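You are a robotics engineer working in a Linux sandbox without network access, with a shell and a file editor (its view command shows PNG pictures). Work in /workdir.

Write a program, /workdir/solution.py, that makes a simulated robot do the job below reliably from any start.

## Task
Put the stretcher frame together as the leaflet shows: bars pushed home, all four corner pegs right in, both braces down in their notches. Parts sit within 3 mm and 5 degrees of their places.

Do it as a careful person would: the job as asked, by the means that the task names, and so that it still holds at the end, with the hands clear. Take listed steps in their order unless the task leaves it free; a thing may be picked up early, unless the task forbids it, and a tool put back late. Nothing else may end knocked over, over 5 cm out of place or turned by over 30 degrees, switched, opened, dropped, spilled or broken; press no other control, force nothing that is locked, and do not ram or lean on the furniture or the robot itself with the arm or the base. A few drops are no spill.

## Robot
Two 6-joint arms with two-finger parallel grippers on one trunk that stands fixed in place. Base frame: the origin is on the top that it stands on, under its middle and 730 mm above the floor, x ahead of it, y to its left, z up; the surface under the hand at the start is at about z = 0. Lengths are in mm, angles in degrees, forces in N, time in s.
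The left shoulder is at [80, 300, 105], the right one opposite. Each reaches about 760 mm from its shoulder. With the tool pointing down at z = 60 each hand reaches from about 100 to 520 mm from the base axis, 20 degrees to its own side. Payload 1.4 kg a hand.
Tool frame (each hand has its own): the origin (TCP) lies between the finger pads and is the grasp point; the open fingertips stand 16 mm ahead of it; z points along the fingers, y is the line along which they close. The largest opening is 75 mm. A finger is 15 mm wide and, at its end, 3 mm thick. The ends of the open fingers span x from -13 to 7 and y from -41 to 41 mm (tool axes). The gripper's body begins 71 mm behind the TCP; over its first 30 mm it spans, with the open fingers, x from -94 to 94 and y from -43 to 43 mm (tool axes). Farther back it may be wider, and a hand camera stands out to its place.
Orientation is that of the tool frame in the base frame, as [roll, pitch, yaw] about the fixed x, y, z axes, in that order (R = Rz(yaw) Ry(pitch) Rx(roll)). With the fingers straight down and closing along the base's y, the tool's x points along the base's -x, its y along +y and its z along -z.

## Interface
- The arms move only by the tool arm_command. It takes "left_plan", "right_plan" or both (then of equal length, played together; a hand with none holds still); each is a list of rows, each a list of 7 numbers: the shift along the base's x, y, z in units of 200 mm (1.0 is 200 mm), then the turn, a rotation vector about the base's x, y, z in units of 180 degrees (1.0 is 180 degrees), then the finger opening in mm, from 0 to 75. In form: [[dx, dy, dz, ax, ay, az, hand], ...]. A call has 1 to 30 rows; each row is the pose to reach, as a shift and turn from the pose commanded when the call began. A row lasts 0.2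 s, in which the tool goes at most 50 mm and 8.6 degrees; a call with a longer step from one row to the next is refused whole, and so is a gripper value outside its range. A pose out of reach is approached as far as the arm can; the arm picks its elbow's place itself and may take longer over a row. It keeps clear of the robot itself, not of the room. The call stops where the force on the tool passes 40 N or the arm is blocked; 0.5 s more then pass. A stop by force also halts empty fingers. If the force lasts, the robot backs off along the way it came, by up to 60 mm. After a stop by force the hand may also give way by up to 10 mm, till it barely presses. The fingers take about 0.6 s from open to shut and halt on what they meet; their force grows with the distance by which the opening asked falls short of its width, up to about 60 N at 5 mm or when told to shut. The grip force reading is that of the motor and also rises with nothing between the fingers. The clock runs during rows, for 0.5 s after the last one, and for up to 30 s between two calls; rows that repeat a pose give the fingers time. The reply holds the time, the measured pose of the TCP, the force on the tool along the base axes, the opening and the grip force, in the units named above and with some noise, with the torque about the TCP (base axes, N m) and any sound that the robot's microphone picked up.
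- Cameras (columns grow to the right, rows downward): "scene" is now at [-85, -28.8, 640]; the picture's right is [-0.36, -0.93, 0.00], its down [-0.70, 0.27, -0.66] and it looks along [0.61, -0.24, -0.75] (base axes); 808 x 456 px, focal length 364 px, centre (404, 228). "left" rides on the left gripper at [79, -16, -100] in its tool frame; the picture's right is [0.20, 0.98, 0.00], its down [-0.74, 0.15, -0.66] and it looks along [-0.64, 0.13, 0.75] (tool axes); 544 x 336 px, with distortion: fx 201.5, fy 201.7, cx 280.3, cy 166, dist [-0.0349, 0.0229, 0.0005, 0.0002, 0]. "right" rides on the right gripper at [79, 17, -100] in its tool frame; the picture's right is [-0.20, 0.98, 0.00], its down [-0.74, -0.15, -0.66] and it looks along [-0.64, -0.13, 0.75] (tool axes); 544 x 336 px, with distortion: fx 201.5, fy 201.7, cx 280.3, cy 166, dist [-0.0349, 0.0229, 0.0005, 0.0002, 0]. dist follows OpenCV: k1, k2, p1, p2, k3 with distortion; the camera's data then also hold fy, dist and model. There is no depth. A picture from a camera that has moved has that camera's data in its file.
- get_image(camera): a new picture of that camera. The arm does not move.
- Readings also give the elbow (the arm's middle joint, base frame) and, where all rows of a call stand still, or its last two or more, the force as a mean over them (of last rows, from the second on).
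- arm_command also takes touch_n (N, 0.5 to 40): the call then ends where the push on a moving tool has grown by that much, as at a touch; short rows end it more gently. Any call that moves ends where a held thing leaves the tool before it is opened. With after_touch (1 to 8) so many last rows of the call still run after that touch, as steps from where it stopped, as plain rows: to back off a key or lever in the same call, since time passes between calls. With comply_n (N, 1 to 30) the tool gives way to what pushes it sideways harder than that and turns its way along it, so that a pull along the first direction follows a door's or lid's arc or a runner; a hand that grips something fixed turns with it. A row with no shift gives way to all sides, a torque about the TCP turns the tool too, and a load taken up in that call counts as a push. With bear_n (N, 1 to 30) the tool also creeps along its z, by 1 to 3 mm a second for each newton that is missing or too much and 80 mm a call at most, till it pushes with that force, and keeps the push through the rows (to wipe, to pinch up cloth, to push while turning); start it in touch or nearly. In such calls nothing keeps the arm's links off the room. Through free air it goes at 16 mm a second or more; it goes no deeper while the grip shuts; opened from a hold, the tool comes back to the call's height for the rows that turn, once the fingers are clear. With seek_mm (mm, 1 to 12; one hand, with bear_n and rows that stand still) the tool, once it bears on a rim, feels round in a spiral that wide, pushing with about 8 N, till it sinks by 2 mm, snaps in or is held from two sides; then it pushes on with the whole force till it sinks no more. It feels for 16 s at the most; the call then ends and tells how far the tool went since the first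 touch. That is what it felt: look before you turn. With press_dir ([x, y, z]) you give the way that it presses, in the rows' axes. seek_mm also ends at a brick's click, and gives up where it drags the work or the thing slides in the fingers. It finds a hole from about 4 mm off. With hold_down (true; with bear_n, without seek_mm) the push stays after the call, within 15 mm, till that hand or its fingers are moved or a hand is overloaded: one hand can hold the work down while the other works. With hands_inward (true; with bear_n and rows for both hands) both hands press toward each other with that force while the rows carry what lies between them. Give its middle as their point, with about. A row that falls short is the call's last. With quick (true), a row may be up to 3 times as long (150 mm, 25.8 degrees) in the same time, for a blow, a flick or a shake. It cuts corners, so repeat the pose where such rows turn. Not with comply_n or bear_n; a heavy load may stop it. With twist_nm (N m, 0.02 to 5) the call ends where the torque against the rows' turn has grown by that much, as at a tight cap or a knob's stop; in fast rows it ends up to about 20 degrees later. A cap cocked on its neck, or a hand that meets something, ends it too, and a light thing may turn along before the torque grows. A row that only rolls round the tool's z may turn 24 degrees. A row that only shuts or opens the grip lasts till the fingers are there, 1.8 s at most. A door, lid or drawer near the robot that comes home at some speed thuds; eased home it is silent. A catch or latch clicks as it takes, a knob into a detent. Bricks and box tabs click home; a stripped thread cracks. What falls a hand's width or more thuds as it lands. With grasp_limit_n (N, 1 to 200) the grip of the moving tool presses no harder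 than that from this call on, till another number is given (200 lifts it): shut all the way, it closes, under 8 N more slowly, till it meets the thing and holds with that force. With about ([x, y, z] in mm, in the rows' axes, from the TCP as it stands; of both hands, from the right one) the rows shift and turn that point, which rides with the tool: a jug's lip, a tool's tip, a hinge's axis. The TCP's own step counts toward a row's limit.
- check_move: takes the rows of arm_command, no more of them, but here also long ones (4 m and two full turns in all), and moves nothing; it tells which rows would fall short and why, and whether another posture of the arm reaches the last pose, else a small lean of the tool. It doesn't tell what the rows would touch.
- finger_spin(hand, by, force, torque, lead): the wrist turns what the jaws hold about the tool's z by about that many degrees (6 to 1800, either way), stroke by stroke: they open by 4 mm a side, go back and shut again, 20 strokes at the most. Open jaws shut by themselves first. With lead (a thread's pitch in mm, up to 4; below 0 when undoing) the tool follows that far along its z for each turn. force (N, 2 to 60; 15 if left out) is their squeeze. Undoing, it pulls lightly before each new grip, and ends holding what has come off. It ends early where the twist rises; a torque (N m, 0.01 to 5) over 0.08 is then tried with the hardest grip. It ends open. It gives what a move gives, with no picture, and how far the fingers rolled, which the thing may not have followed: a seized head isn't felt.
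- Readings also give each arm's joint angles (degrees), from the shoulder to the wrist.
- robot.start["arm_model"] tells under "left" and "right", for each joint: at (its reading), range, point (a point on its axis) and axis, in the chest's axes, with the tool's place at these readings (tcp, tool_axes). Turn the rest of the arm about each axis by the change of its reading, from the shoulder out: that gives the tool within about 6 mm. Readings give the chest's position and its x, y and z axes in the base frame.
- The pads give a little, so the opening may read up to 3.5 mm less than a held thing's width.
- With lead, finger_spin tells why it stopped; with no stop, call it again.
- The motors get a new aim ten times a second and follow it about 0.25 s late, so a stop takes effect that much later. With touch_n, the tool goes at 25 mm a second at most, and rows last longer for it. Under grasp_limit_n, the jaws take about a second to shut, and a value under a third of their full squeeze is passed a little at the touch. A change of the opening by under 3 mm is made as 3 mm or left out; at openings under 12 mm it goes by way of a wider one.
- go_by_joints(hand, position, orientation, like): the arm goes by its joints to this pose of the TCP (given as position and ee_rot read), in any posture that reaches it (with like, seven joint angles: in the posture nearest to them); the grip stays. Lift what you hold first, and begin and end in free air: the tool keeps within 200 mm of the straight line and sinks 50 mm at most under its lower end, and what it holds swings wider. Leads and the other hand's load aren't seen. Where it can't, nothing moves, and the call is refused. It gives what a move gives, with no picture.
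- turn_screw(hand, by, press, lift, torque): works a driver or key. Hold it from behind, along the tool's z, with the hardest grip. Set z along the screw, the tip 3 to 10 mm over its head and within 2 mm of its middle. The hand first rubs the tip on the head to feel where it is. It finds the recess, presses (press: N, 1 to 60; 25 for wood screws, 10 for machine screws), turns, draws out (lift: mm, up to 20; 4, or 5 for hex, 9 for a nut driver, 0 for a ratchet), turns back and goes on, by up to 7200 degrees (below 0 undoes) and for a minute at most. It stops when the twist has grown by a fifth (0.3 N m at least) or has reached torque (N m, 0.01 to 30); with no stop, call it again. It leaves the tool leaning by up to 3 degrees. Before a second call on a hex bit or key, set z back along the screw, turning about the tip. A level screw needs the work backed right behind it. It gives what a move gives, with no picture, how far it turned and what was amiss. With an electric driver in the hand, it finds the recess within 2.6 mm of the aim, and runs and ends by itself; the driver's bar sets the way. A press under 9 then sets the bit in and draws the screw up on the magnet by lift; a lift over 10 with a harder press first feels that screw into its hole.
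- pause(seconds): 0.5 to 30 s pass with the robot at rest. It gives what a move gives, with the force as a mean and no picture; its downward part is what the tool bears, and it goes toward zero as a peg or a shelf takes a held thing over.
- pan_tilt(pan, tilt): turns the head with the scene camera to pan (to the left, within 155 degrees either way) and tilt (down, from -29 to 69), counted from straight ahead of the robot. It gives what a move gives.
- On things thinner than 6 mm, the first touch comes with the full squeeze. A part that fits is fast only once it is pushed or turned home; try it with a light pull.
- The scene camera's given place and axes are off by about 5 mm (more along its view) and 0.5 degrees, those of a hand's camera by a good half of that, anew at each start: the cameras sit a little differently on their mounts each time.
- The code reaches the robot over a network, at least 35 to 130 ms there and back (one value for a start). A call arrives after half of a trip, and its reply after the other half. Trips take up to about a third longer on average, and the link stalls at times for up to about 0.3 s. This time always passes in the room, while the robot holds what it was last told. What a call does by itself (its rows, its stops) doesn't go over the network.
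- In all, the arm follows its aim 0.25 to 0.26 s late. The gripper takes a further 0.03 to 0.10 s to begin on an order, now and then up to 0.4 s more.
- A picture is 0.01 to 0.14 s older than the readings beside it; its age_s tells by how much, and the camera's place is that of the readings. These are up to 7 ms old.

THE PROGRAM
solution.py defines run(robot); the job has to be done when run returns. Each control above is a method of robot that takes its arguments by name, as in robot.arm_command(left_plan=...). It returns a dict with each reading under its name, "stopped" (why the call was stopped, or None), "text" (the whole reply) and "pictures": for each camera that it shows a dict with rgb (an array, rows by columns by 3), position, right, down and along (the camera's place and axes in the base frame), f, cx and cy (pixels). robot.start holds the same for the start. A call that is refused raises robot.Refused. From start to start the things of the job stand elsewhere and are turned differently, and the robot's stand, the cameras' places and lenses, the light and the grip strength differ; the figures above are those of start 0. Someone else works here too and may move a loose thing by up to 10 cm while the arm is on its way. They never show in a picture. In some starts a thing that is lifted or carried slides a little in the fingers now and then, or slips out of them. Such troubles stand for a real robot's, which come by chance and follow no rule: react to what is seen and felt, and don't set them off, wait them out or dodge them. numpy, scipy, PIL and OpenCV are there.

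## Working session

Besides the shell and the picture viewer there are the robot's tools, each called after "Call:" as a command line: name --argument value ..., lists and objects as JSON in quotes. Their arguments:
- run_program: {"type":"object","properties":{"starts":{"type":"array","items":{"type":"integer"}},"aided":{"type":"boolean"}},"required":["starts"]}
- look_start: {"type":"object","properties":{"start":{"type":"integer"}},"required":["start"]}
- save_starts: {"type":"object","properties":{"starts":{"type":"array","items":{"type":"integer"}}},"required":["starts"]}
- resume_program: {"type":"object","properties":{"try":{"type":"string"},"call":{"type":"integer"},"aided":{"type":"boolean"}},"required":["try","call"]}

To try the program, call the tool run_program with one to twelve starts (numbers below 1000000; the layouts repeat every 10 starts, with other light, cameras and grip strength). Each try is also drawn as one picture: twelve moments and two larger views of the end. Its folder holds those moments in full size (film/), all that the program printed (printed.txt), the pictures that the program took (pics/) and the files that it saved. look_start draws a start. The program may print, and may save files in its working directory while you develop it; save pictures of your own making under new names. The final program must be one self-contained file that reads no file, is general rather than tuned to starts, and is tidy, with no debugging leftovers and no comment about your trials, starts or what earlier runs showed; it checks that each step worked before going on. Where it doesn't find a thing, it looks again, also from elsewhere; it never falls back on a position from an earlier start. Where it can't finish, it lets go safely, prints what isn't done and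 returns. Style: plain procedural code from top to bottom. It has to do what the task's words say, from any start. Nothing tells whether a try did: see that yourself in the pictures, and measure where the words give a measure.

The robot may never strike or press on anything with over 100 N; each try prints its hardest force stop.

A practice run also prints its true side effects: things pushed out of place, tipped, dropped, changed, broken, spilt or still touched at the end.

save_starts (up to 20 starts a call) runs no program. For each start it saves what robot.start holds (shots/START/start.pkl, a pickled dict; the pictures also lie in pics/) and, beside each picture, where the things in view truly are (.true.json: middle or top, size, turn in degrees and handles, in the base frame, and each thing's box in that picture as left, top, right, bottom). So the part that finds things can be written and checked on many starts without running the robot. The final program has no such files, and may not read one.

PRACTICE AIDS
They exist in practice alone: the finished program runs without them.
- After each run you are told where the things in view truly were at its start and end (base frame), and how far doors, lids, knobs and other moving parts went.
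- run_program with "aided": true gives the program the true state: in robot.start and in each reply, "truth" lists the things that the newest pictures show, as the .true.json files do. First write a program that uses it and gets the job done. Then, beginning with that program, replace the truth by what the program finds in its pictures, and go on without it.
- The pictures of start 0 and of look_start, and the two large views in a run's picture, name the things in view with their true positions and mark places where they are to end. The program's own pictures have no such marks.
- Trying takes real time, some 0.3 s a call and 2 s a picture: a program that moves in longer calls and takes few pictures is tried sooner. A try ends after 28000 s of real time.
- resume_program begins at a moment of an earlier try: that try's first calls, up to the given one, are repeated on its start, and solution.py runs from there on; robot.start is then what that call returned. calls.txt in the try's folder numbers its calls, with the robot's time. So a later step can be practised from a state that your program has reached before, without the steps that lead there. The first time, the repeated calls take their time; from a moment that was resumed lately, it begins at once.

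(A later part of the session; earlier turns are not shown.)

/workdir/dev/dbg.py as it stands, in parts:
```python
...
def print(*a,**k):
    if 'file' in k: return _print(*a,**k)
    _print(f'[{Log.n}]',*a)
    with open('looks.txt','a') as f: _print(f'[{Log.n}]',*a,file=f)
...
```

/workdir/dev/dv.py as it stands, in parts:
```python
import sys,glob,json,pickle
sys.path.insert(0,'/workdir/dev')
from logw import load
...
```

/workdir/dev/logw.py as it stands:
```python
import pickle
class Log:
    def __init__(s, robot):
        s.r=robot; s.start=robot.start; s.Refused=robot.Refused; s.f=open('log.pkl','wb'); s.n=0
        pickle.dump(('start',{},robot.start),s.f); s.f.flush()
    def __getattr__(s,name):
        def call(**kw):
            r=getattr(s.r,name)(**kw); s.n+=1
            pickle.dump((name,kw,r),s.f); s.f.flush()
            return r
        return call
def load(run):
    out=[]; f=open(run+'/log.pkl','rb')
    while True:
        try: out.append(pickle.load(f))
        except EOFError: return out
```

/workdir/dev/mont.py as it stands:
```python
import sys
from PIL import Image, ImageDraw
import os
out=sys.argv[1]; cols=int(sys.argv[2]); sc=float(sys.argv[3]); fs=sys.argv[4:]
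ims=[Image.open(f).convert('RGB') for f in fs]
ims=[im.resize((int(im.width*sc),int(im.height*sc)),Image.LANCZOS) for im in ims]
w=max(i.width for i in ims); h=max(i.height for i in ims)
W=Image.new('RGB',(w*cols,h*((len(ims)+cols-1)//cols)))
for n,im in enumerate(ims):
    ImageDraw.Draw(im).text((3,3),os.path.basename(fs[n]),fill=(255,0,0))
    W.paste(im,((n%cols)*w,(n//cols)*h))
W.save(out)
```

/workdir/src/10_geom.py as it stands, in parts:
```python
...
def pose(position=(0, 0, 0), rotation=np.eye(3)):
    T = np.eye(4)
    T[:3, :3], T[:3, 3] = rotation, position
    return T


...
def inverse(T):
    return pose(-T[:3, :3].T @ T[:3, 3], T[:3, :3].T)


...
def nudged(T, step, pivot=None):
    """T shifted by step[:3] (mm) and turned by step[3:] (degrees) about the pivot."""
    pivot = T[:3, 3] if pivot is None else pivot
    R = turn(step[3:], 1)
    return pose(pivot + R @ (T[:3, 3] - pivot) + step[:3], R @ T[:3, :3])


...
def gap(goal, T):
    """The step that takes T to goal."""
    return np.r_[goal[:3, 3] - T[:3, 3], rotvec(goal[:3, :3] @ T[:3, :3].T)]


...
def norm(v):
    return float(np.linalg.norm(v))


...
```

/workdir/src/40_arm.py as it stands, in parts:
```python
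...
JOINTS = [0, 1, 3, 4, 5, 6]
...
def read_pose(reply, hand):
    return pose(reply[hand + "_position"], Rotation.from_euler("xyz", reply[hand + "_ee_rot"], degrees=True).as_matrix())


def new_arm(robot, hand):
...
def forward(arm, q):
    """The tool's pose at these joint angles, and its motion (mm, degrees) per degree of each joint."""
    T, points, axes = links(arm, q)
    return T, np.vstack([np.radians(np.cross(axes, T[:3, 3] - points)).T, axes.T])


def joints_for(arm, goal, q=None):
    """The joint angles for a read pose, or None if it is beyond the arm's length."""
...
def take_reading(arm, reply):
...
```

View /workdir/runs/014_start0/film.png

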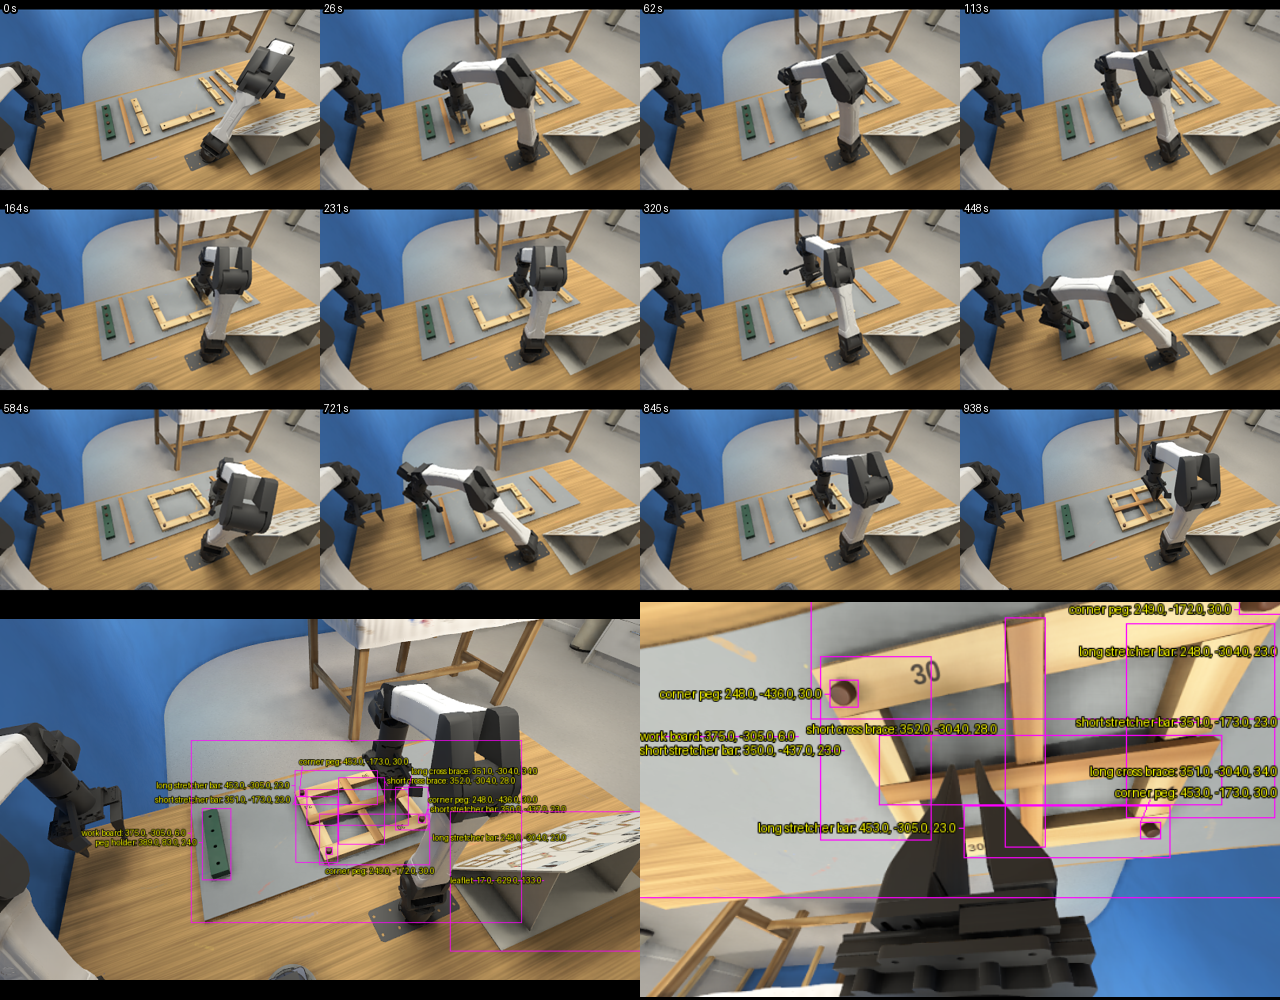

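```bash
cd /workdir; cd runs/014_start0; sed -n '/checkpoint pegs/,$p' looks.txt | cut -c1-200; ls -la | head -30; python3 ../../dev/mont.py ../../tmp/m.png 2 .8 ov/0590.jpg ov/0642.jpg ov/0646.jpg ov/0652.jpg
```

```text
[548] checkpoint pegs
  [550] look [ 4.1 -1.5  0.1 -0.2 -0.5 -0. ] bd:63/1.0 B:52/1.0 S1:163/1.0 sb:175/1.0 p0:30/1.0
  [554] look [ 1.   0.4 -0.2  0.1 -0.2  0.2] bd:60/1.0 B:39/1.0 S1:122/1.0 sb:128/1.0 p0:29/1.0
  [556] look [-0.4  0.3  0.3  0.1 -0.   0. ] bd:58/1.0 B:36/1.0 S1:112/1.0 sb:114/1.0 p0:32/1.0
  [558] look [-0.1  0.1  0.2 -0.   0.  -0.1] bd:57/1.0 B:32/1.0 S1:93/1.0 sb:110/1.0 p0:32/1.0
  [560] look [ 0.2  0.4  0.  -0.1 -0.  -0. ] bd:62/1.0 B:32/1.0 S1:92/0.9 sb:65/1.0 p0:33/1.0
  [562] look [-0.3 -1.  -1.9  0.1 -0.1 -0.1] bd:67/1.0 B:53/1.0 S1:162/1.0 sb:65/1.0 p0:29/1.0
  [565] look [-0.1 -1.2  0.1 -0.2  0.1 -0. ] bd:21/1.0 B:47/1.0 A:226/0.9 S0:158/1.0 lb:22/0.6 S1:132/1.0 sb:64/1.0 p1:21/1.0 p2:39/1.0
  [572] look [ 0.6  0.7 -0.3 -0.2 -0.2  0.2] bd:15/1.0 B:36/1.0 A:181/0.9 S0:164/1.0 S1:139/1.0 sb:65/1.0 p1:25/1.0 p2:44/1.0
  [578] look [-0.6  0.6 -0.2  0.   0.2 -0.1] bd:16/1.0 B:35/1.0 A:148/1.0 S0:164/1.0 S1:139/1.0 sb:75/1.0 p1:25/1.0 p2:44/1.0
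  [584] look [ 0.2  0.4  0.2  0.2 -0.   0.2] bd:15/1.0 B:36/1.0 A:168/1.0 S0:164/1.0 S1:141/1.0 sb:76/0.9 p1:25/1.0 p2:44/1.0
  [590] look [ 0.7 -0.8 -0.1 -0.2 -0.3  0. ] bd:16/1.0 B:35/1.0 A:159/1.0 S0:162/1.0 S1:151/1.0 sb:66/1.0 p1:25/1.0 p2:44/1.0
[590] hover [ 0.3 -0.6 12.1  0.3 -0.7 14.8]
  [592] look [-0.6 -1.1  0.3  0.   0.2 -0.4] bd:15/1.0 B:37/1.0 A:273/0.9 S0:166/1.0 S1:139/1.0 sb:69/0.9 p1:23/1.0 p2:44/1.0
[592] peck [-0.8  0.2  5.6 -0.9 -1.   2.9] [ 0.5 -1.7  1.6]
  [594] look [ 0.  -0.2 -0.1 -0.1  0.  -0.1] bd:14/1.0 B:36/1.0 A:172/0.8 S0:170/1.0 S1:142/1.0 sb:69/1.0 p1:24/1.0 p2:31/1.0
[594] down [ 1.9 -0.2 -0.5  1.9 -1.4 -0.2] [-1.2 -0.8  2.4]
  [598] look [ 0.4 -0.6  0.1 -0.1 -0.  -0. ] bd:54/1.0 B:41/1.0 A:207/1.0 S0:104/1.0 lb:118/1.0 S1:104/1.0 sb:76/0.8 h:14/1.0 p0:15/1.0 p1:17/1.0 p2:35/1.0 p3:36/1.0
  [600] look [-0.5  1.1 -0.1  0.2 -0.   0.2] bd:72/1.0 B:85/1.0 A:177/1.0 S0:142/1.0 lb:17/1.0 S1:91/1.0 sb:69/0.9 p1:20/1.0 p2:35/1.0 p3:16/1.0
[600] frame A [ 251.8 -315.4  -89.7] S0 [0.08, 0.04, -0.28] S1 [-0.23, -0.87, -0.21] B [1.1, 0.07, -0.16] sb [2.18, -0.39, 0.09]
[600] checkpoint b0
  [602] look [ 1.1 -1.5  0.6  0.4 -0.1 -0.4] bd:58/1.0 B:82/0.9 A:40/1.0 S0:166/1.0 lb:189/1.0 sb:81/1.0 h:102/1.0
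  [605] look [-0.  -0.3  0.3  0.1  0.1 -0.2] bd:64/1.0 B:90/0.8 S0:169/1.0 lb:119/1.0 sb:53/0.9 h:114/0.9
  [607] look [ 0.   0.1  0.3  0.1  0.  -0. ] bd:62/1.0 B:92/0.9 S0:168/1.0 lb:112/1.0 sb:59/0.9 h:120/0.9
  [610] look [ 0.8 -0.7 -0.3 -0.2 -0.2  0.1] bd:56/1.0 B:100/1.0 S0:161/1.0 lb:102/1.0 sb:52/0.9 h:123/1.0
  [612] look [-0.2  0.1  0.   0.   0.1  0.1] bd:56/1.0 B:104/0.9 S0:165/1.0 lb:56/1.0 sb:53/0.9 h:131/1.0 p1:15/1.0
  [614] look [-0.4  1.1 -1.1 -0.   0.  -0. ] bd:59/1.0 B:92/0.9 A:39/0.9 S0:168/1.0 lb:60/1.0 sb:91/1.0 h:122/0.7 p0:13/1.0 p1:22/1.0
  [617] look [ 0.3  0.3 -0.3 -0.2  0.8  0.3] bd:69/1.0 B:162/0.9 A:147/1.0 S0:46/1.0 lb:58/1.0 sb:96/0.9 p3:41/1.0
  [624] look [ 0.4 -1.1 -0.1  0.   0.1 -0.4] bd:64/1.0 B:169/1.0 A:150/0.9 S0:48/1.0 lb:58/1.0 sb:88/1.0 p3:29/1.0
  [630] look [ 0.1  0.6  0.1  0.3 -0.   0. ] bd:63/1.0 B:172/1.0 A:151/1.0 S0:52/1.0 lb:56/1.0 sb:95/0.9 p3:31/1.0
  [636] look [-0.   0.1  0.1  0.  -0.   0.2] bd:64/1.0 B:170/1.0 A:154/1.0 S0:51/1.0 lb:58/1.0 sb:96/0.9 p3:31/1.0
  [642] look [-0.3 -1.  -0.3 -0.2  0.1 -0.1] bd:63/1.0 B:170/1.0 A:154/1.0 S0:51/1.0 lb:57/1.0 sb:97/0.9 p3:31/1.0
[642] hover [-0.4 -0.  14.6 -0.4 -0.3 14.6]
  [644] look [ 0.1 -0.4  0.8 -0.1 -0.2 -0.2] bd:62/1.0 B:182/1.0 A:148/0.9 S0:52/1.0 lb:55/1.0 sb:86/1.0 p3:25/1.0
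[644] peck [-0.3  0.1  7.4 -0.3  0.2  8.3] [-2.6 -1.4  4.6]
  [646] look [-0.3  0.2  0.4  0.2 -0.1  0.2] bd:62/1.0 B:179/0.9 A:148/0.9 S0:51/1.0 lb:55/1.0 sb:87/1.0 p3:24/1.0
[646] down [-0.2 -1.   4.5 -0.2  0.3  7.3] [-0.1 -2.6 10. ]
  [650] look [ 0.5 -0.3 -0.2 -0.1 -0.  -0.2] bd:53/1.0 B:43/0.9 A:209/1.0 S0:87/0.4 lb:167/0.6 S1:84/0.9 sb:74/0.9 h:14/1.0 p0:15/1.0 p1:17/1.0 p2:35/1.0 p3:36/1.0
  [650] look [ 0.5 -0.3 -0.2 -0.1 -0.  -0.2] bd:53/1.0 B:43/0.9 A:209/1.0 S0:87/0.4 lb:166/0.6 S1:84/1.0 sb:74/0.9 h:14/1.0 p0:15/1.0 p1:17/1.0 p2:35/1.0 p3:36/1.0
  [650] look [ 0.7 -0.1 -0.1 -0.1  0.  -0.2] bd:53/1.0 B:43/0.9 A:209/1.0 S0:87/0.4 lb:167/0.7 S1:85/0.8 sb:72/0.9 h:14/1.0 p0:15/1.0 p1:17/1.0 p2:35/1.0 p3:36/1.0
  [650] look [ 0.5 -0.1 -0.3 -0.1 -0.  -0.2] bd:53/1.0 B:82/0.5 A:218/1.0 lb:173/0.6 S1:84/0.9 sb:73/0.9 h:14/1.0 p0:15/1.0 p1:17/1.0 p2:35/1.0 p3:36/1.0
  [652] look [ 0.6  0.8 -0.4 -0.1 -0.1  0.2] bd:72/1.0 B:125/0.7 A:188/1.0 lb:173/0.5 S1:73/0.9 sb:52/0.9 p1:20/1.0 p2:35/1.0 p3:16/1.0
  [652] look [ 0.6  0.8 -0.4 -0.1 -0.1  0.2] bd:72/1.0 B:125/0.7 A:188/1.0 lb:175/0.5 S1:73/0.9 sb:51/0.9 p1:20/1.0 p2:35/1.0 p3:16/1.0
  [652] look [ 0.6  0.8 -0.4 -0.1 -0.1  0.1] bd:72/1.0 B:125/0.7 A:187/1.0 lb:177/0.5 S1:75/0.9 sb:51/0.9 p1:20/1.0 p2:35/1.0 p3:16/1.0
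  [652] look [ 0.5  0.8 -0.3 -0.1 -0.1  0.2] bd:72/1.0 B:125/0.7 A:188/1.0 S1:94/0.5 sb:70/0.2 p1:20/1.0 p2:35/1.0 p3:16/1.0
[652] frame A [ 251.8 -315.   -89.8] S0 [-0.14, -0.69, -0.08] S1 [-0.07, -0.97, -0.09] B [0.52, -0.44, -0.08] sb [1.01, -0.18, 0.1] lb [0.39, 4.71, -1.58]
[652] checkpoint b1
total 30668
drwxr-xr-x  5 agent agent     4096 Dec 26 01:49 .
drwxr-xr-x 16 agent agent     4096 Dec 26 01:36 ..
-rw-r--r--  1 agent agent    15087 Jan  1  1970 calls.txt
-rw-r--r--  1 agent agent    30380 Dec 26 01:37 ck_A.pkl
-rw-r--r--  1 agent agent  1526918 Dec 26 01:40 ck_B.pkl
-rw-r--r--  1 agent agent   275555 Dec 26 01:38 ck_S0.pkl
-rw-r--r--  1 agent agent   744730 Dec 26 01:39 ck_S1.pkl
-rw-r--r--  1 agent agent  1655181 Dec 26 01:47 ck_b0.pkl
-rw-r--r--  1 agent agent  1655235 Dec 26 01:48 ck_b1.pkl
-rw-r--r--  1 agent agent  1655181 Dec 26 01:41 ck_closed.pkl
-rw-r--r--  1 agent agent  1655181 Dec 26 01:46 ck_pegs.pkl
drwxr-xr-x  2 agent agent     4096 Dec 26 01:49 film
-rw-r--r--  1 agent agent  1559113 Jan  1  1970 film.png
-rw-r--r--  1 agent agent  6691177 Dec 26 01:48 log.pkl
-rw-r--r--  1 agent agent 13780739 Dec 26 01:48 looks.pkl
-rw-r--r--  1 agent agent    22934 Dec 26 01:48 looks.txt
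drwxr-xr-x  2 agent agent     4096 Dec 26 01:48 ov
drwxr-xr-x  2 agent agent    20480 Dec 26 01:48 pics
-rw-r--r--  1 agent agent     2613 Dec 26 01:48 printed.txt
-rw-r--r--  1 agent agent    63563 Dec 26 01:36 solution.py
```

View /workdir/tmp/m.png

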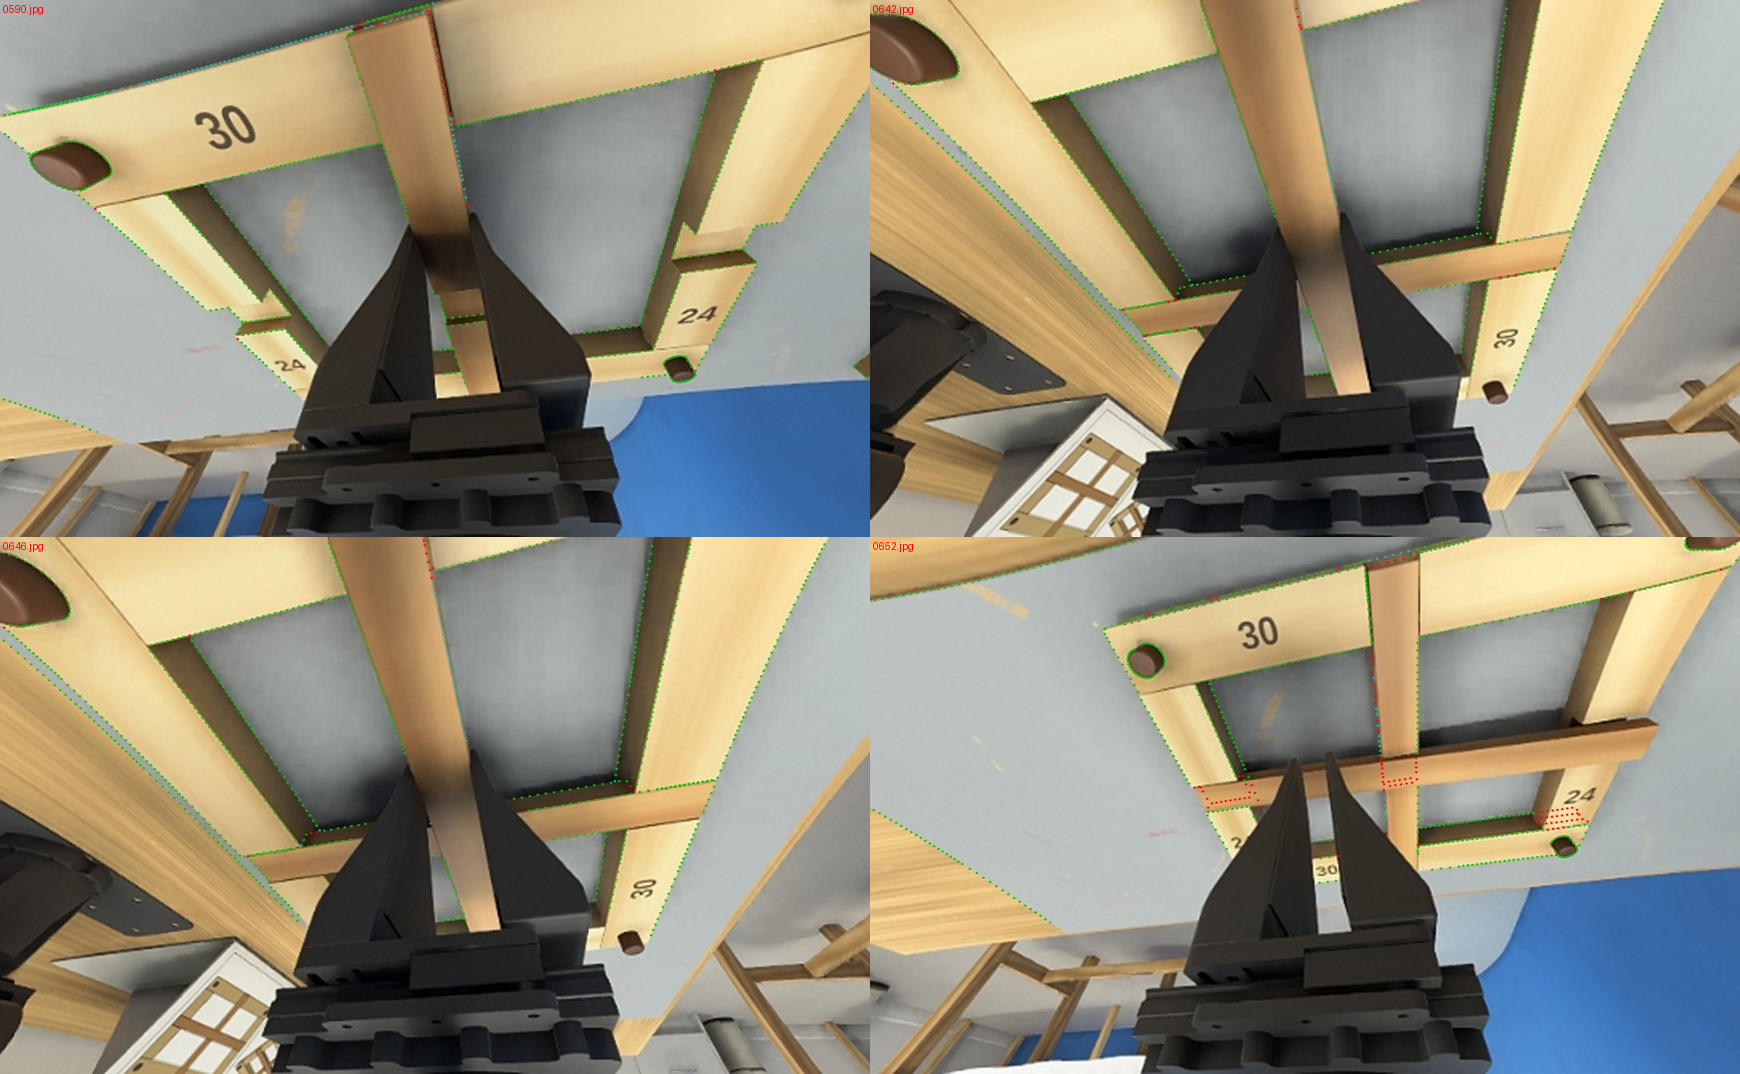

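```bash
cd /workdir && cat >> dev/dv.py <<'E'
def looks_of(run):
    f=open(run+'/looks.pkl','rb'); D={}
    while True:
        try: r=pickle.load(f)
        except EOFError: break
        if r[1]['rgb'].ndim<3: r[1]['rgb']=cv2.imdecode(r[1]['rgb'],1)
        D[r[0]]=r
    return D
E
cat > dev/t17.py <<'E'
from dv import *
run=sys.argv[1]; L=load(run); D=looks_of(run)
arm=new_arm(SimpleNamespace(start=L[0][2]),'right')
# replay the aims and the joints' ways
aim=None; rows=[]; way=np.zeros(6); qprev=arm.q.copy(); turnp=arm.q.copy()
for i,(n,kw,r) in enumerate(L):
    if n=='go_by_joints':
        aim=joints_for(arm,pose(kw['position'],Rotation.from_euler('xyz',kw['orientation'],degrees=True).as_matrix()),arm.q)
    if n=='arm_command':
        aim=joints_for(arm,nudged(forward(arm,aim)[0],np.array(kw['right_plan'][-1][:6])*(200,200,200,180,180,180)),aim)
    if n in('arm_command','go_by_joints'):
        take_reading(arm,r)
    if i in D:
        _,pic,cam,parts,mount,opening,d,es=D[i]
        T=cam@inverse(mount); J=forward(arm,arm.q)[1]
        rows.append((i,arm.q.copy(),aim-arm.q,gap(T,arm.read),J,arm.force.copy(),d))
pickle.dump(rows,open('/workdir/tmp/rows.pkl','wb'))
X_,Y_=[],[]
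for a,b in zip(rows,rows[1:]):
    if np.abs(a[1]-b[1]).max()<3 and norm(a[5])<6 and norm(b[5])<6:
        X_.append(np.c_[b[4]*(b[2]-a[2]), b[4]*(b[1]-a[1])]); Y_.append(b[3]-a[3])
X_=np.array(X_);Y_=np.array(Y_); w=np.array([1,1,1,3,3,3])
print(len(Y_),'raw',Y_.std(0))
c=np.linalg.lstsq((X_*w[:,None]).reshape(-1,12),(Y_*w).ravel(),rcond=None)[0]; print(c.round(3)); print('res',(Y_-X_@c).std(0))
for a in rows:
    if 562<=a[0]<=646 or 440<a[0]<490: print(a[0],a[1],a[2],np.linalg.solve(a[4],a[3]),a[6])
E
cd dev && python3 t17.py ../runs/014_start0
```

```text
46 raw [0.47 0.51 0.27 0.15 0.13 0.14]
[-0.29 -0.05 -0.05 -0.08 -0.18 -0.09 -0.44  0.    0.01  0.01 -0.06 -0.02]
res [0.23 0.25 0.18 0.06 0.09 0.07]
441 [18.09 22.35 84.45 53.72 89.73 -5.86] [-0.11 -1.77  0.86 -0.65 -0.63 -0.48] [-1.45 -0.85  1.03 -0.49 -0.04  5.43] [-2.51  2.18 -0.91 -0.14  0.15  0.44]
448 [18.08 22.29 89.74 47.79 90.14 -4.82] [-0.34  1.07  0.62 -0.63  0.6   0.43] [-1.61 -0.99  1.09 -0.58 -0.51  5.06] [-0.36  0.65  0.42  0.28 -0.17  0.4 ]
454 [18.06 22.04 89.92 47.65 90.8  -3.52] [-0.32 -1.66  0.44 -0.49  0.65  0.72] [-1.62 -0.85  1.05 -0.6  -0.51  5.13] [-0.06 -0.06 -0.83  0.05  0.03 -0.01]
456 [18.   22.38 90.65 46.98 90.16 -5.08] [-0.26  1.41  1.74 -1.78 -0.65 -0.81] [-1.62 -1.03  1.08 -0.51 -0.29  5.18] [-0.21 -0.65  1.01 -0.14 -0.16 -0.11]
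463 [17.89 22.26 89.81 47.56 90.03 -4.52] [-0.15  1.14 -0.77  0.94 -0.51  0.87] [-1.56 -0.98  1.07 -0.58 -0.21  5.17] [-0.    0.11 -0.16 -0.1  -0.1   0.01]
469 [17.89 22.64 89.37 47.82 90.01 -4.34] [-0.15  0.75 -0.76  0.61 -0.5   0.87] [-1.59 -0.93  1.06 -0.51 -0.21  5.15] [-0.27 -0.29 -0.23 -0.04  0.03 -0.02]
472 [17.95 22.66 89.32 48.05 90.11 -4.38] [-0.21  0.73 -0.7   0.82 -0.6  -0.66] [-1.64 -1.    1.18 -0.62 -0.28  5.25] [-0.17 -0.11 -0.04  0.1  -0.05 -0.12]
474 [18.2  22.21 90.88 46.73 90.01 -4.89] [ 0.14  1.19  1.69 -1.86 -0.5  -1.07] [-1.92 -0.95  0.98 -0.44 -0.28  5.16] [ 0.67 -1.81  0.42 -0.03 -0.02 -0.22]
481 [18.35 22.88 88.99 48.31 90.02 -6.08] [ 0.2   0.88 -0.7   0.48 -0.5  -0.78] [-1.93 -1.09  1.3  -0.7  -0.37  5.18] [-0.21 -0.54 -0.24  0.14 -0.04 -0.02]
483 [18.36 22.54 91.78 45.26 90.41 -5.11] [ 0.19 -1.7   0.98 -0.64  0.55  0.77] [-1.94 -0.79  0.96 -0.46 -0.58  5.04] [ 0.12  0.51 -0.75  0.11  0.18  0.18]
485 [18.37 22.92 92.7  44.09 90.15 -5.01] [ 0.18  0.88  1.2  -0.79 -0.64  0.67] [-1.91 -0.97  1.11 -0.57 -0.26  5.06] [ 0.4  -0.74  0.54 -0.21 -0.16 -0.05]
487 [18.41 23.19 93.86 42.66 90.17 -4.97] [ 0.14  0.99  1.51 -1.21 -0.65  0.63] [-1.97 -0.85  0.9  -0.38 -0.35  4.98] [ 0.27 -0.22  0.08 -0.01  0.08  0.04]
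562 [-43.18  38.41  64.02  77.99  90.96 -49.99] [ 0.06 -1.97 -1.22  1.1   0.76  0.61] [-1.41  4.3  -6.45  1.73 -0.75  5.52] [-0.3  -0.97 -1.87  0.14 -0.08 -0.13]
565 [  0.53   5.6  109.9   65.3   90.09  -6.27] [-0.21 -1.61  0.48 -0.29 -0.72  0.29] [-3.11  0.31 -0.81 -0.1   0.22  3.96] [-0.09 -1.17  0.1  -0.17  0.13 -0.01]
572 [ -0.01   6.89 113.95  60.01  89.7   -6.92] [-0.1   0.64  0.61  0.6  -0.59  0.67] [-2.79  0.2  -0.68 -0.38  0.38  4.04] [ 0.58  0.7  -0.26 -0.22 -0.21  0.24]
578 [ -0.07   6.72 114.07  60.07  89.6   -6.48] [-0.37 -1.66  0.49 -0.41 -0.61 -1.  ] [-2.76  0.31 -0.73 -0.19  0.31  4.19] [-0.59  0.56 -0.17  0.04  0.2  -0.13]
584 [ -0.08   6.8  114.18  59.65  89.87  -6.79] [-0.36  0.61  0.38 -0.47  0.75  0.7 ] [-2.82  0.27 -0.76 -0.2   0.04  3.94] [ 0.19  0.39  0.24  0.24 -0.05  0.17]
590 [ -0.15   6.6  114.2   59.91  89.89  -6.65] [-0.3   0.72  0.36  0.61 -0.53  0.57] [-2.83  0.16 -0.66 -0.47  0.3   3.92] [ 0.67 -0.77 -0.12 -0.24 -0.26  0.05]
592 [  0.15   8.08 114.68  58.96  89.9   -6.45] [-0.07  0.59  0.89 -0.69 -0.54  0.37] [-3.08  0.26 -0.79 -0.14  0.34  4.05] [-0.63 -1.13  0.31  0.01  0.23 -0.37]
594 [  0.1    8.33 115.48  57.22  89.82  -6.71] [-0.02  0.35  1.29 -0.8  -0.47 -0.8 ] [-3.06  0.25 -0.74 -0.2   0.36  4.13] [ 0.03 -0.18 -0.14 -0.06  0.02 -0.09]
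598 [  9.77   1.6  104.53  73.75  89.61   2.56] [ 0.49 -1.19 -0.89  0.62 -0.59  0.92] [-3.14 -0.27 -0.2  -0.2   0.32  3.92] [ 0.45 -0.57  0.09 -0.09 -0.01 -0.01]
600 [-10.08   1.9  105.55  73.38  90.06 -17.69] [-0.18  0.82 -1.63 -0.19  0.56 -0.58] [-3.09  0.99 -1.5  -0.12 -0.17  3.86] [-0.53  1.08 -0.07  0.22 -0.    0.18]
602 [43.05 38.02 64.23 77.83 89.08 35.95] [ 0.2   1.12 -0.6   0.46 -0.33  0.95] [-1.21 -2.57  4.34 -2.17  0.52  5.8 ] [ 1.11 -1.53  0.63  0.39 -0.13 -0.41]
605 [43.24 38.84 70.78 70.81 89.57 36.03] [ 0.47  1.19  1.08 -0.74  0.96 -0.52] [-1.23 -2.42  4.15 -2.06  0.41  5.9 ] [-0.03 -0.26  0.29  0.1   0.1  -0.22]
607 [43.29 39.42 71.21 70.   90.17 35.88] [ 0.33  1.03  1.09 -0.68  0.56 -0.37] [-1.24 -2.41  4.11 -2.05  0.33  5.92] [ 0.    0.14  0.25  0.08  0.05 -0.05]
610 [43.33 39.61 72.95 68.33 89.86 36.02] [ 0.3   1.11  0.9  -0.68 -0.53  0.79] [-1.25 -2.31  4.03 -2.05  0.64  5.77] [ 0.82 -0.66 -0.32 -0.22 -0.17  0.11]
612 [43.33 39.63 72.95 68.17 89.83 36.22] [ 0.31  1.1   0.89 -0.52 -0.51  0.6 ] [-1.24 -2.31  4.03 -2.04  0.55  5.69] [-0.21  0.13  0.02  0.04  0.07  0.1 ]
614 [43.21 39.03 64.31 77.9  89.84 36.1 ] [-0.13 -1.85 -1.57  1.27 -0.52 -0.69] [-1.04 -2.29  4.19 -2.18  0.57  5.96] [-0.36  1.09 -1.1  -0.04  0.03 -0.01]
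617 [ -0.21   4.85 111.2   63.72  89.47  83.08] [-0.23 -1.32  0.48 -0.33 -0.91  0.79] [-3.07  0.4  -0.84  0.18  0.11  3.63] [ 0.3   0.32 -0.3  -0.18  0.85  0.32]
624 [  0.06   5.17 115.99  57.47  89.74  83.26] [ 0.09 -0.91 -0.1  -0.05 -0.53 -0.58] [-3.36  0.25 -0.65  0.06  0.01  3.74] [ 0.37 -1.1  -0.12  0.05  0.05 -0.39]
630 [  0.09   5.14 115.97  57.53  89.63  82.69] [ 0.06 -0.88 -0.08 -0.12  0.54 -0.63] [-3.38  0.23 -0.62 -0.01 -0.23  3.67] [ 0.15  0.57  0.13  0.25 -0.05  0.03]
636 [  0.08   5.07 116.05  57.49  89.83  83.08] [ 0.07 -0.82 -0.16 -0.08  0.67  0.84] [-3.36  0.21 -0.63 -0.02 -0.23  3.53] [-0.01  0.07  0.12  0.05 -0.03  0.15]
642 [  0.16   5.09 116.02  57.42  89.63  83.26] [-0.01 -1.13 -0.13 -0.01 -0.44 -0.63] [-3.4   0.2  -0.58  0.04  0.01  3.62] [-0.3  -0.96 -0.31 -0.2   0.09 -0.13]
644 [  0.18   6.28 116.47  56.61  89.52  83.08] [ 0.26  1.34  0.76 -0.87 -0.33 -0.45] [-3.45 -0.1  -0.44 -0.05  0.07  3.74] [ 0.08 -0.44  0.75 -0.05 -0.24 -0.17]
646 [  0.19   6.61 116.56  56.37  89.65  83.28] [ 0.4   1.7   1.74 -2.21  0.97  0.86] [-3.51 -0.14 -0.43 -0.05 -0.11  3.49] [-0.28  0.2   0.36  0.18 -0.09  0.18]
```

```bash
cd /workdir && cat > dev/t18.py <<'E'
from dv import *
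from scipy.optimize import least_squares
def series(run):
    L=load(run); D=looks_of(run); arm=new_arm(SimpleNamespace(start=L[0][2]),'right'); Q=[]; E=[]; aim=None
    for i,(n,kw,r) in enumerate(L):
        if n=='go_by_joints': aim=joints_for(arm,pose(kw['position'],Rotation.from_euler('xyz',kw['orientation'],degrees=True).as_matrix()),arm.q)
        if n=='arm_command': aim=joints_for(arm,nudged(forward(arm,aim)[0],np.array(kw['right_plan'][-1][:6])*(200,200,200,180,180,180)),aim)
        if n in('arm_command','go_by_joints','get_image') and 'right_position' in r:
            T=read_pose(r,'right'); q=joints_for(arm,T,np.array(r['right_joint angles'])[JOINTS]); Q.append(q)
        if i in D:
            _,pic,cam,parts,mount,opening,d,es=D[i]
            E.append((len(Q)-1,gap(cam@inverse(mount),T),forward(arm,q)[1],norm(r.get('right_ft_force',[0])),aim-q,i))
    return np.array(Q),E,L
for run in sys.argv[1:]:
    Q,E,L=series(run)
    print([ (n,list(r)) for n,kw,r in L[13:15]][1])
    pairs=[(a,b) for a,b in zip(E,E[1:]) if np.abs(Q[a[0]]-Q[b[0]]).max()<6 and a[3]<6 and b[3]<6]
    def res(p):
        S=np.zeros_like(Q); s=np.zeros(6)
        for k in range(1,len(Q)): s=np.clip(s+Q[k]-Q[k-1],-p[:6],p[:6]); S[k]=s
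        return np.array([(b[1]-a[1]+b[2]@(S[b[0]]-S[a[0]]+p[6:]*(b[4]-a[4])))*(1,1,1,3,3,3) for a,b in pairs])
    print(len(pairs),res(np.zeros(12)).std(0))
    for m in ([1]*6+[0]*6,[1]*12):
        r=least_squares(lambda p:res(p*m).ravel(),np.r_[np.full(6,.1),np.zeros(6)],loss='soft_l1',f_scale=.3); print((r.x*m).round(3).tolist(),res(r.x*m).std(0))
E
cd dev && python3 t18.py ../runs/014_start0 ../runs/013_start1
```

```text
('get_image', ['stopped', 'text', 'taken'])
118 [0.49 0.61 0.45 0.48 0.4  0.41]
[0.153, 0.054, 0.029, 0.04, 0.144, 0.073, 0.0, 0.0, 0.0, 0.0, 0.0, 0.0] [0.28 0.27 0.31 0.28 0.29 0.22]
[0.139, 0.001, 0.001, 0.011, 0.138, 0.037, 0.088, 0.042, 0.028, 0.046, 0.02, 0.051] [0.27 0.25 0.19 0.26 0.28 0.2 ]
('get_image', ['stopped', 'text', 'taken', 'pictures'])
26 [0.51 0.59 0.93 0.32 0.3  0.34]
[0.206, 0.062, 0.015, -0.194, 0.109, 0.101, 0.0, 0.0, 0.0, 0.0, 0.0, 0.0] [0.29 0.37 0.85 0.24 0.26 0.22]
[0.217, 0.051, -0.092, -0.093, 0.063, 0.093, -0.111, 0.036, 0.023, 0.01, 0.079, 0.0] [0.23 0.39 0.83 0.22 0.3  0.18]
```

```bash
cd /workdir && sed -n 440,460p runs/014_start0/calls.txt; cat > dev/replay.py <<'E'
"""Replays a run's solution.py against its log, for profiling."""
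import sys,pickle,cProfile,pstats,os,cv2
sys.path.insert(0,'/workdir/dev')
from logw import load
run=os.path.abspath(sys.argv[1]); L=load(run)
g={}; exec(compile(open(run+'/solution.py').read(),'sol','exec'),g)
D={}
f=open(run+'/looks.pkl','rb')
while True:
    try: r=pickle.load(f); D[r[0]]=r[1]
    except EOFError: break
class R:
    start=L[0][2]; Refused=Exception; n=0
    def __getattr__(s,name):
        def call(**kw):
            R.n+=1
            if R.n>int(sys.argv[2]): raise KeyboardInterrupt
            n,k,r=L[R.n]; assert n==name,(R.n,n,name)
            if n=='get_image' and 'pictures' not in r:
                p=dict(D[R.n]); p['rgb']=cv2.imdecode(p['rgb'],1); r={**r,'pictures':{kw['camera']:p}}
            return r
        return call
os.chdir('/workdir/tmp')
pr=cProfile.Profile(); pr.enable()
try: g['run'](R())
except BaseException as e: print(repr(e))
pr.disable(); print(R.n); pstats.Stats(pr).sort_stats('cumtime').print_stats(22)
E
python3 dev/replay.py runs/014_start0 250 2>&1 | tail -32 | cut -c1-150
```

```text
440 637.8 s arm_command
441 637.8 s get_image
442 640.2 s arm_command
443 641.8 s arm_command
444 643.3 s arm_command
445 644.9 s arm_command
446 646.4 s arm_command
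447 648.0 s arm_command
448 648.0 s get_image
449 649.8 s arm_command
450 651.3 s arm_command
451 652.9 s arm_command
452 654.4 s arm_command
453 656.0 s arm_command
454 656.0 s get_image
455 659.0 s arm_command
456 659.0 s get_image
457 660.8 s arm_command
458 662.3 s arm_command
459 663.9 s arm_command
460 665.4 s arm_command
AssertionError((28, 'get_image', 'arm_command'))
28
         500809 function calls (500612 primitive calls) in 4.629 seconds

   Ordered by: cumulative time
   List reduced from 471 to 22 due to restriction <22>

   ncalls  tottime  percall  cumtime  percall filename:lineno(function)
        1    0.000    0.000    4.629    4.629 sol:1336(run)
        1    0.002    0.002    3.732    3.732 sol:1259(start_work)
        1    0.000    0.000    2.651    2.651 sol:862(find_parts)
        1    0.003    0.003    2.247    2.247 sol:764(search)
       13    0.054    0.004    2.215    0.170 sol:717(best_rectangle)
     1641    0.110    0.000    1.382    0.001 {built-in method builtins.sum}
       12    0.022    0.002    1.335    0.111 sol:323(fit)
        7    0.001    0.000    1.312    0.187 sol:811(look)
     4800    0.123    0.000    1.172    0.000 sol:729(<genexpr>)
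     3240    0.006    0.000    1.049    0.000 sol:723(<lambda>)
     3240    1.021    0.000    1.021    0.000 {boxFilter}
       34    0.022    0.001    0.894    0.026 sol:243(edge_samples)
        1    0.000    0.000    0.890    0.890 sol:1131(fit_short_bar)
        1    0.000    0.000    0.890    0.890 sol:1098(carry)
        1    0.000    0.000    0.847    0.847 sol:968(pick_up)
        1    0.000    0.000    0.847    0.847 sol:958(approach)
     1560    0.776    0.000    0.776    0.000 {warpAffine}
       34    0.214    0.006    0.679    0.020 sol:192(cast)
    10170    0.513    0.000    0.513    0.000 {method 'reduce' of 'numpy.ufunc' objects}
        2    0.000    0.000    0.327    0.164 sol:941(servo)
       10    0.000    0.000    0.271    0.027 sol:648(glide)
     1577    0.002    0.000    0.257    0.000 {method 'max' of 'numpy.ndarray' objects}
```

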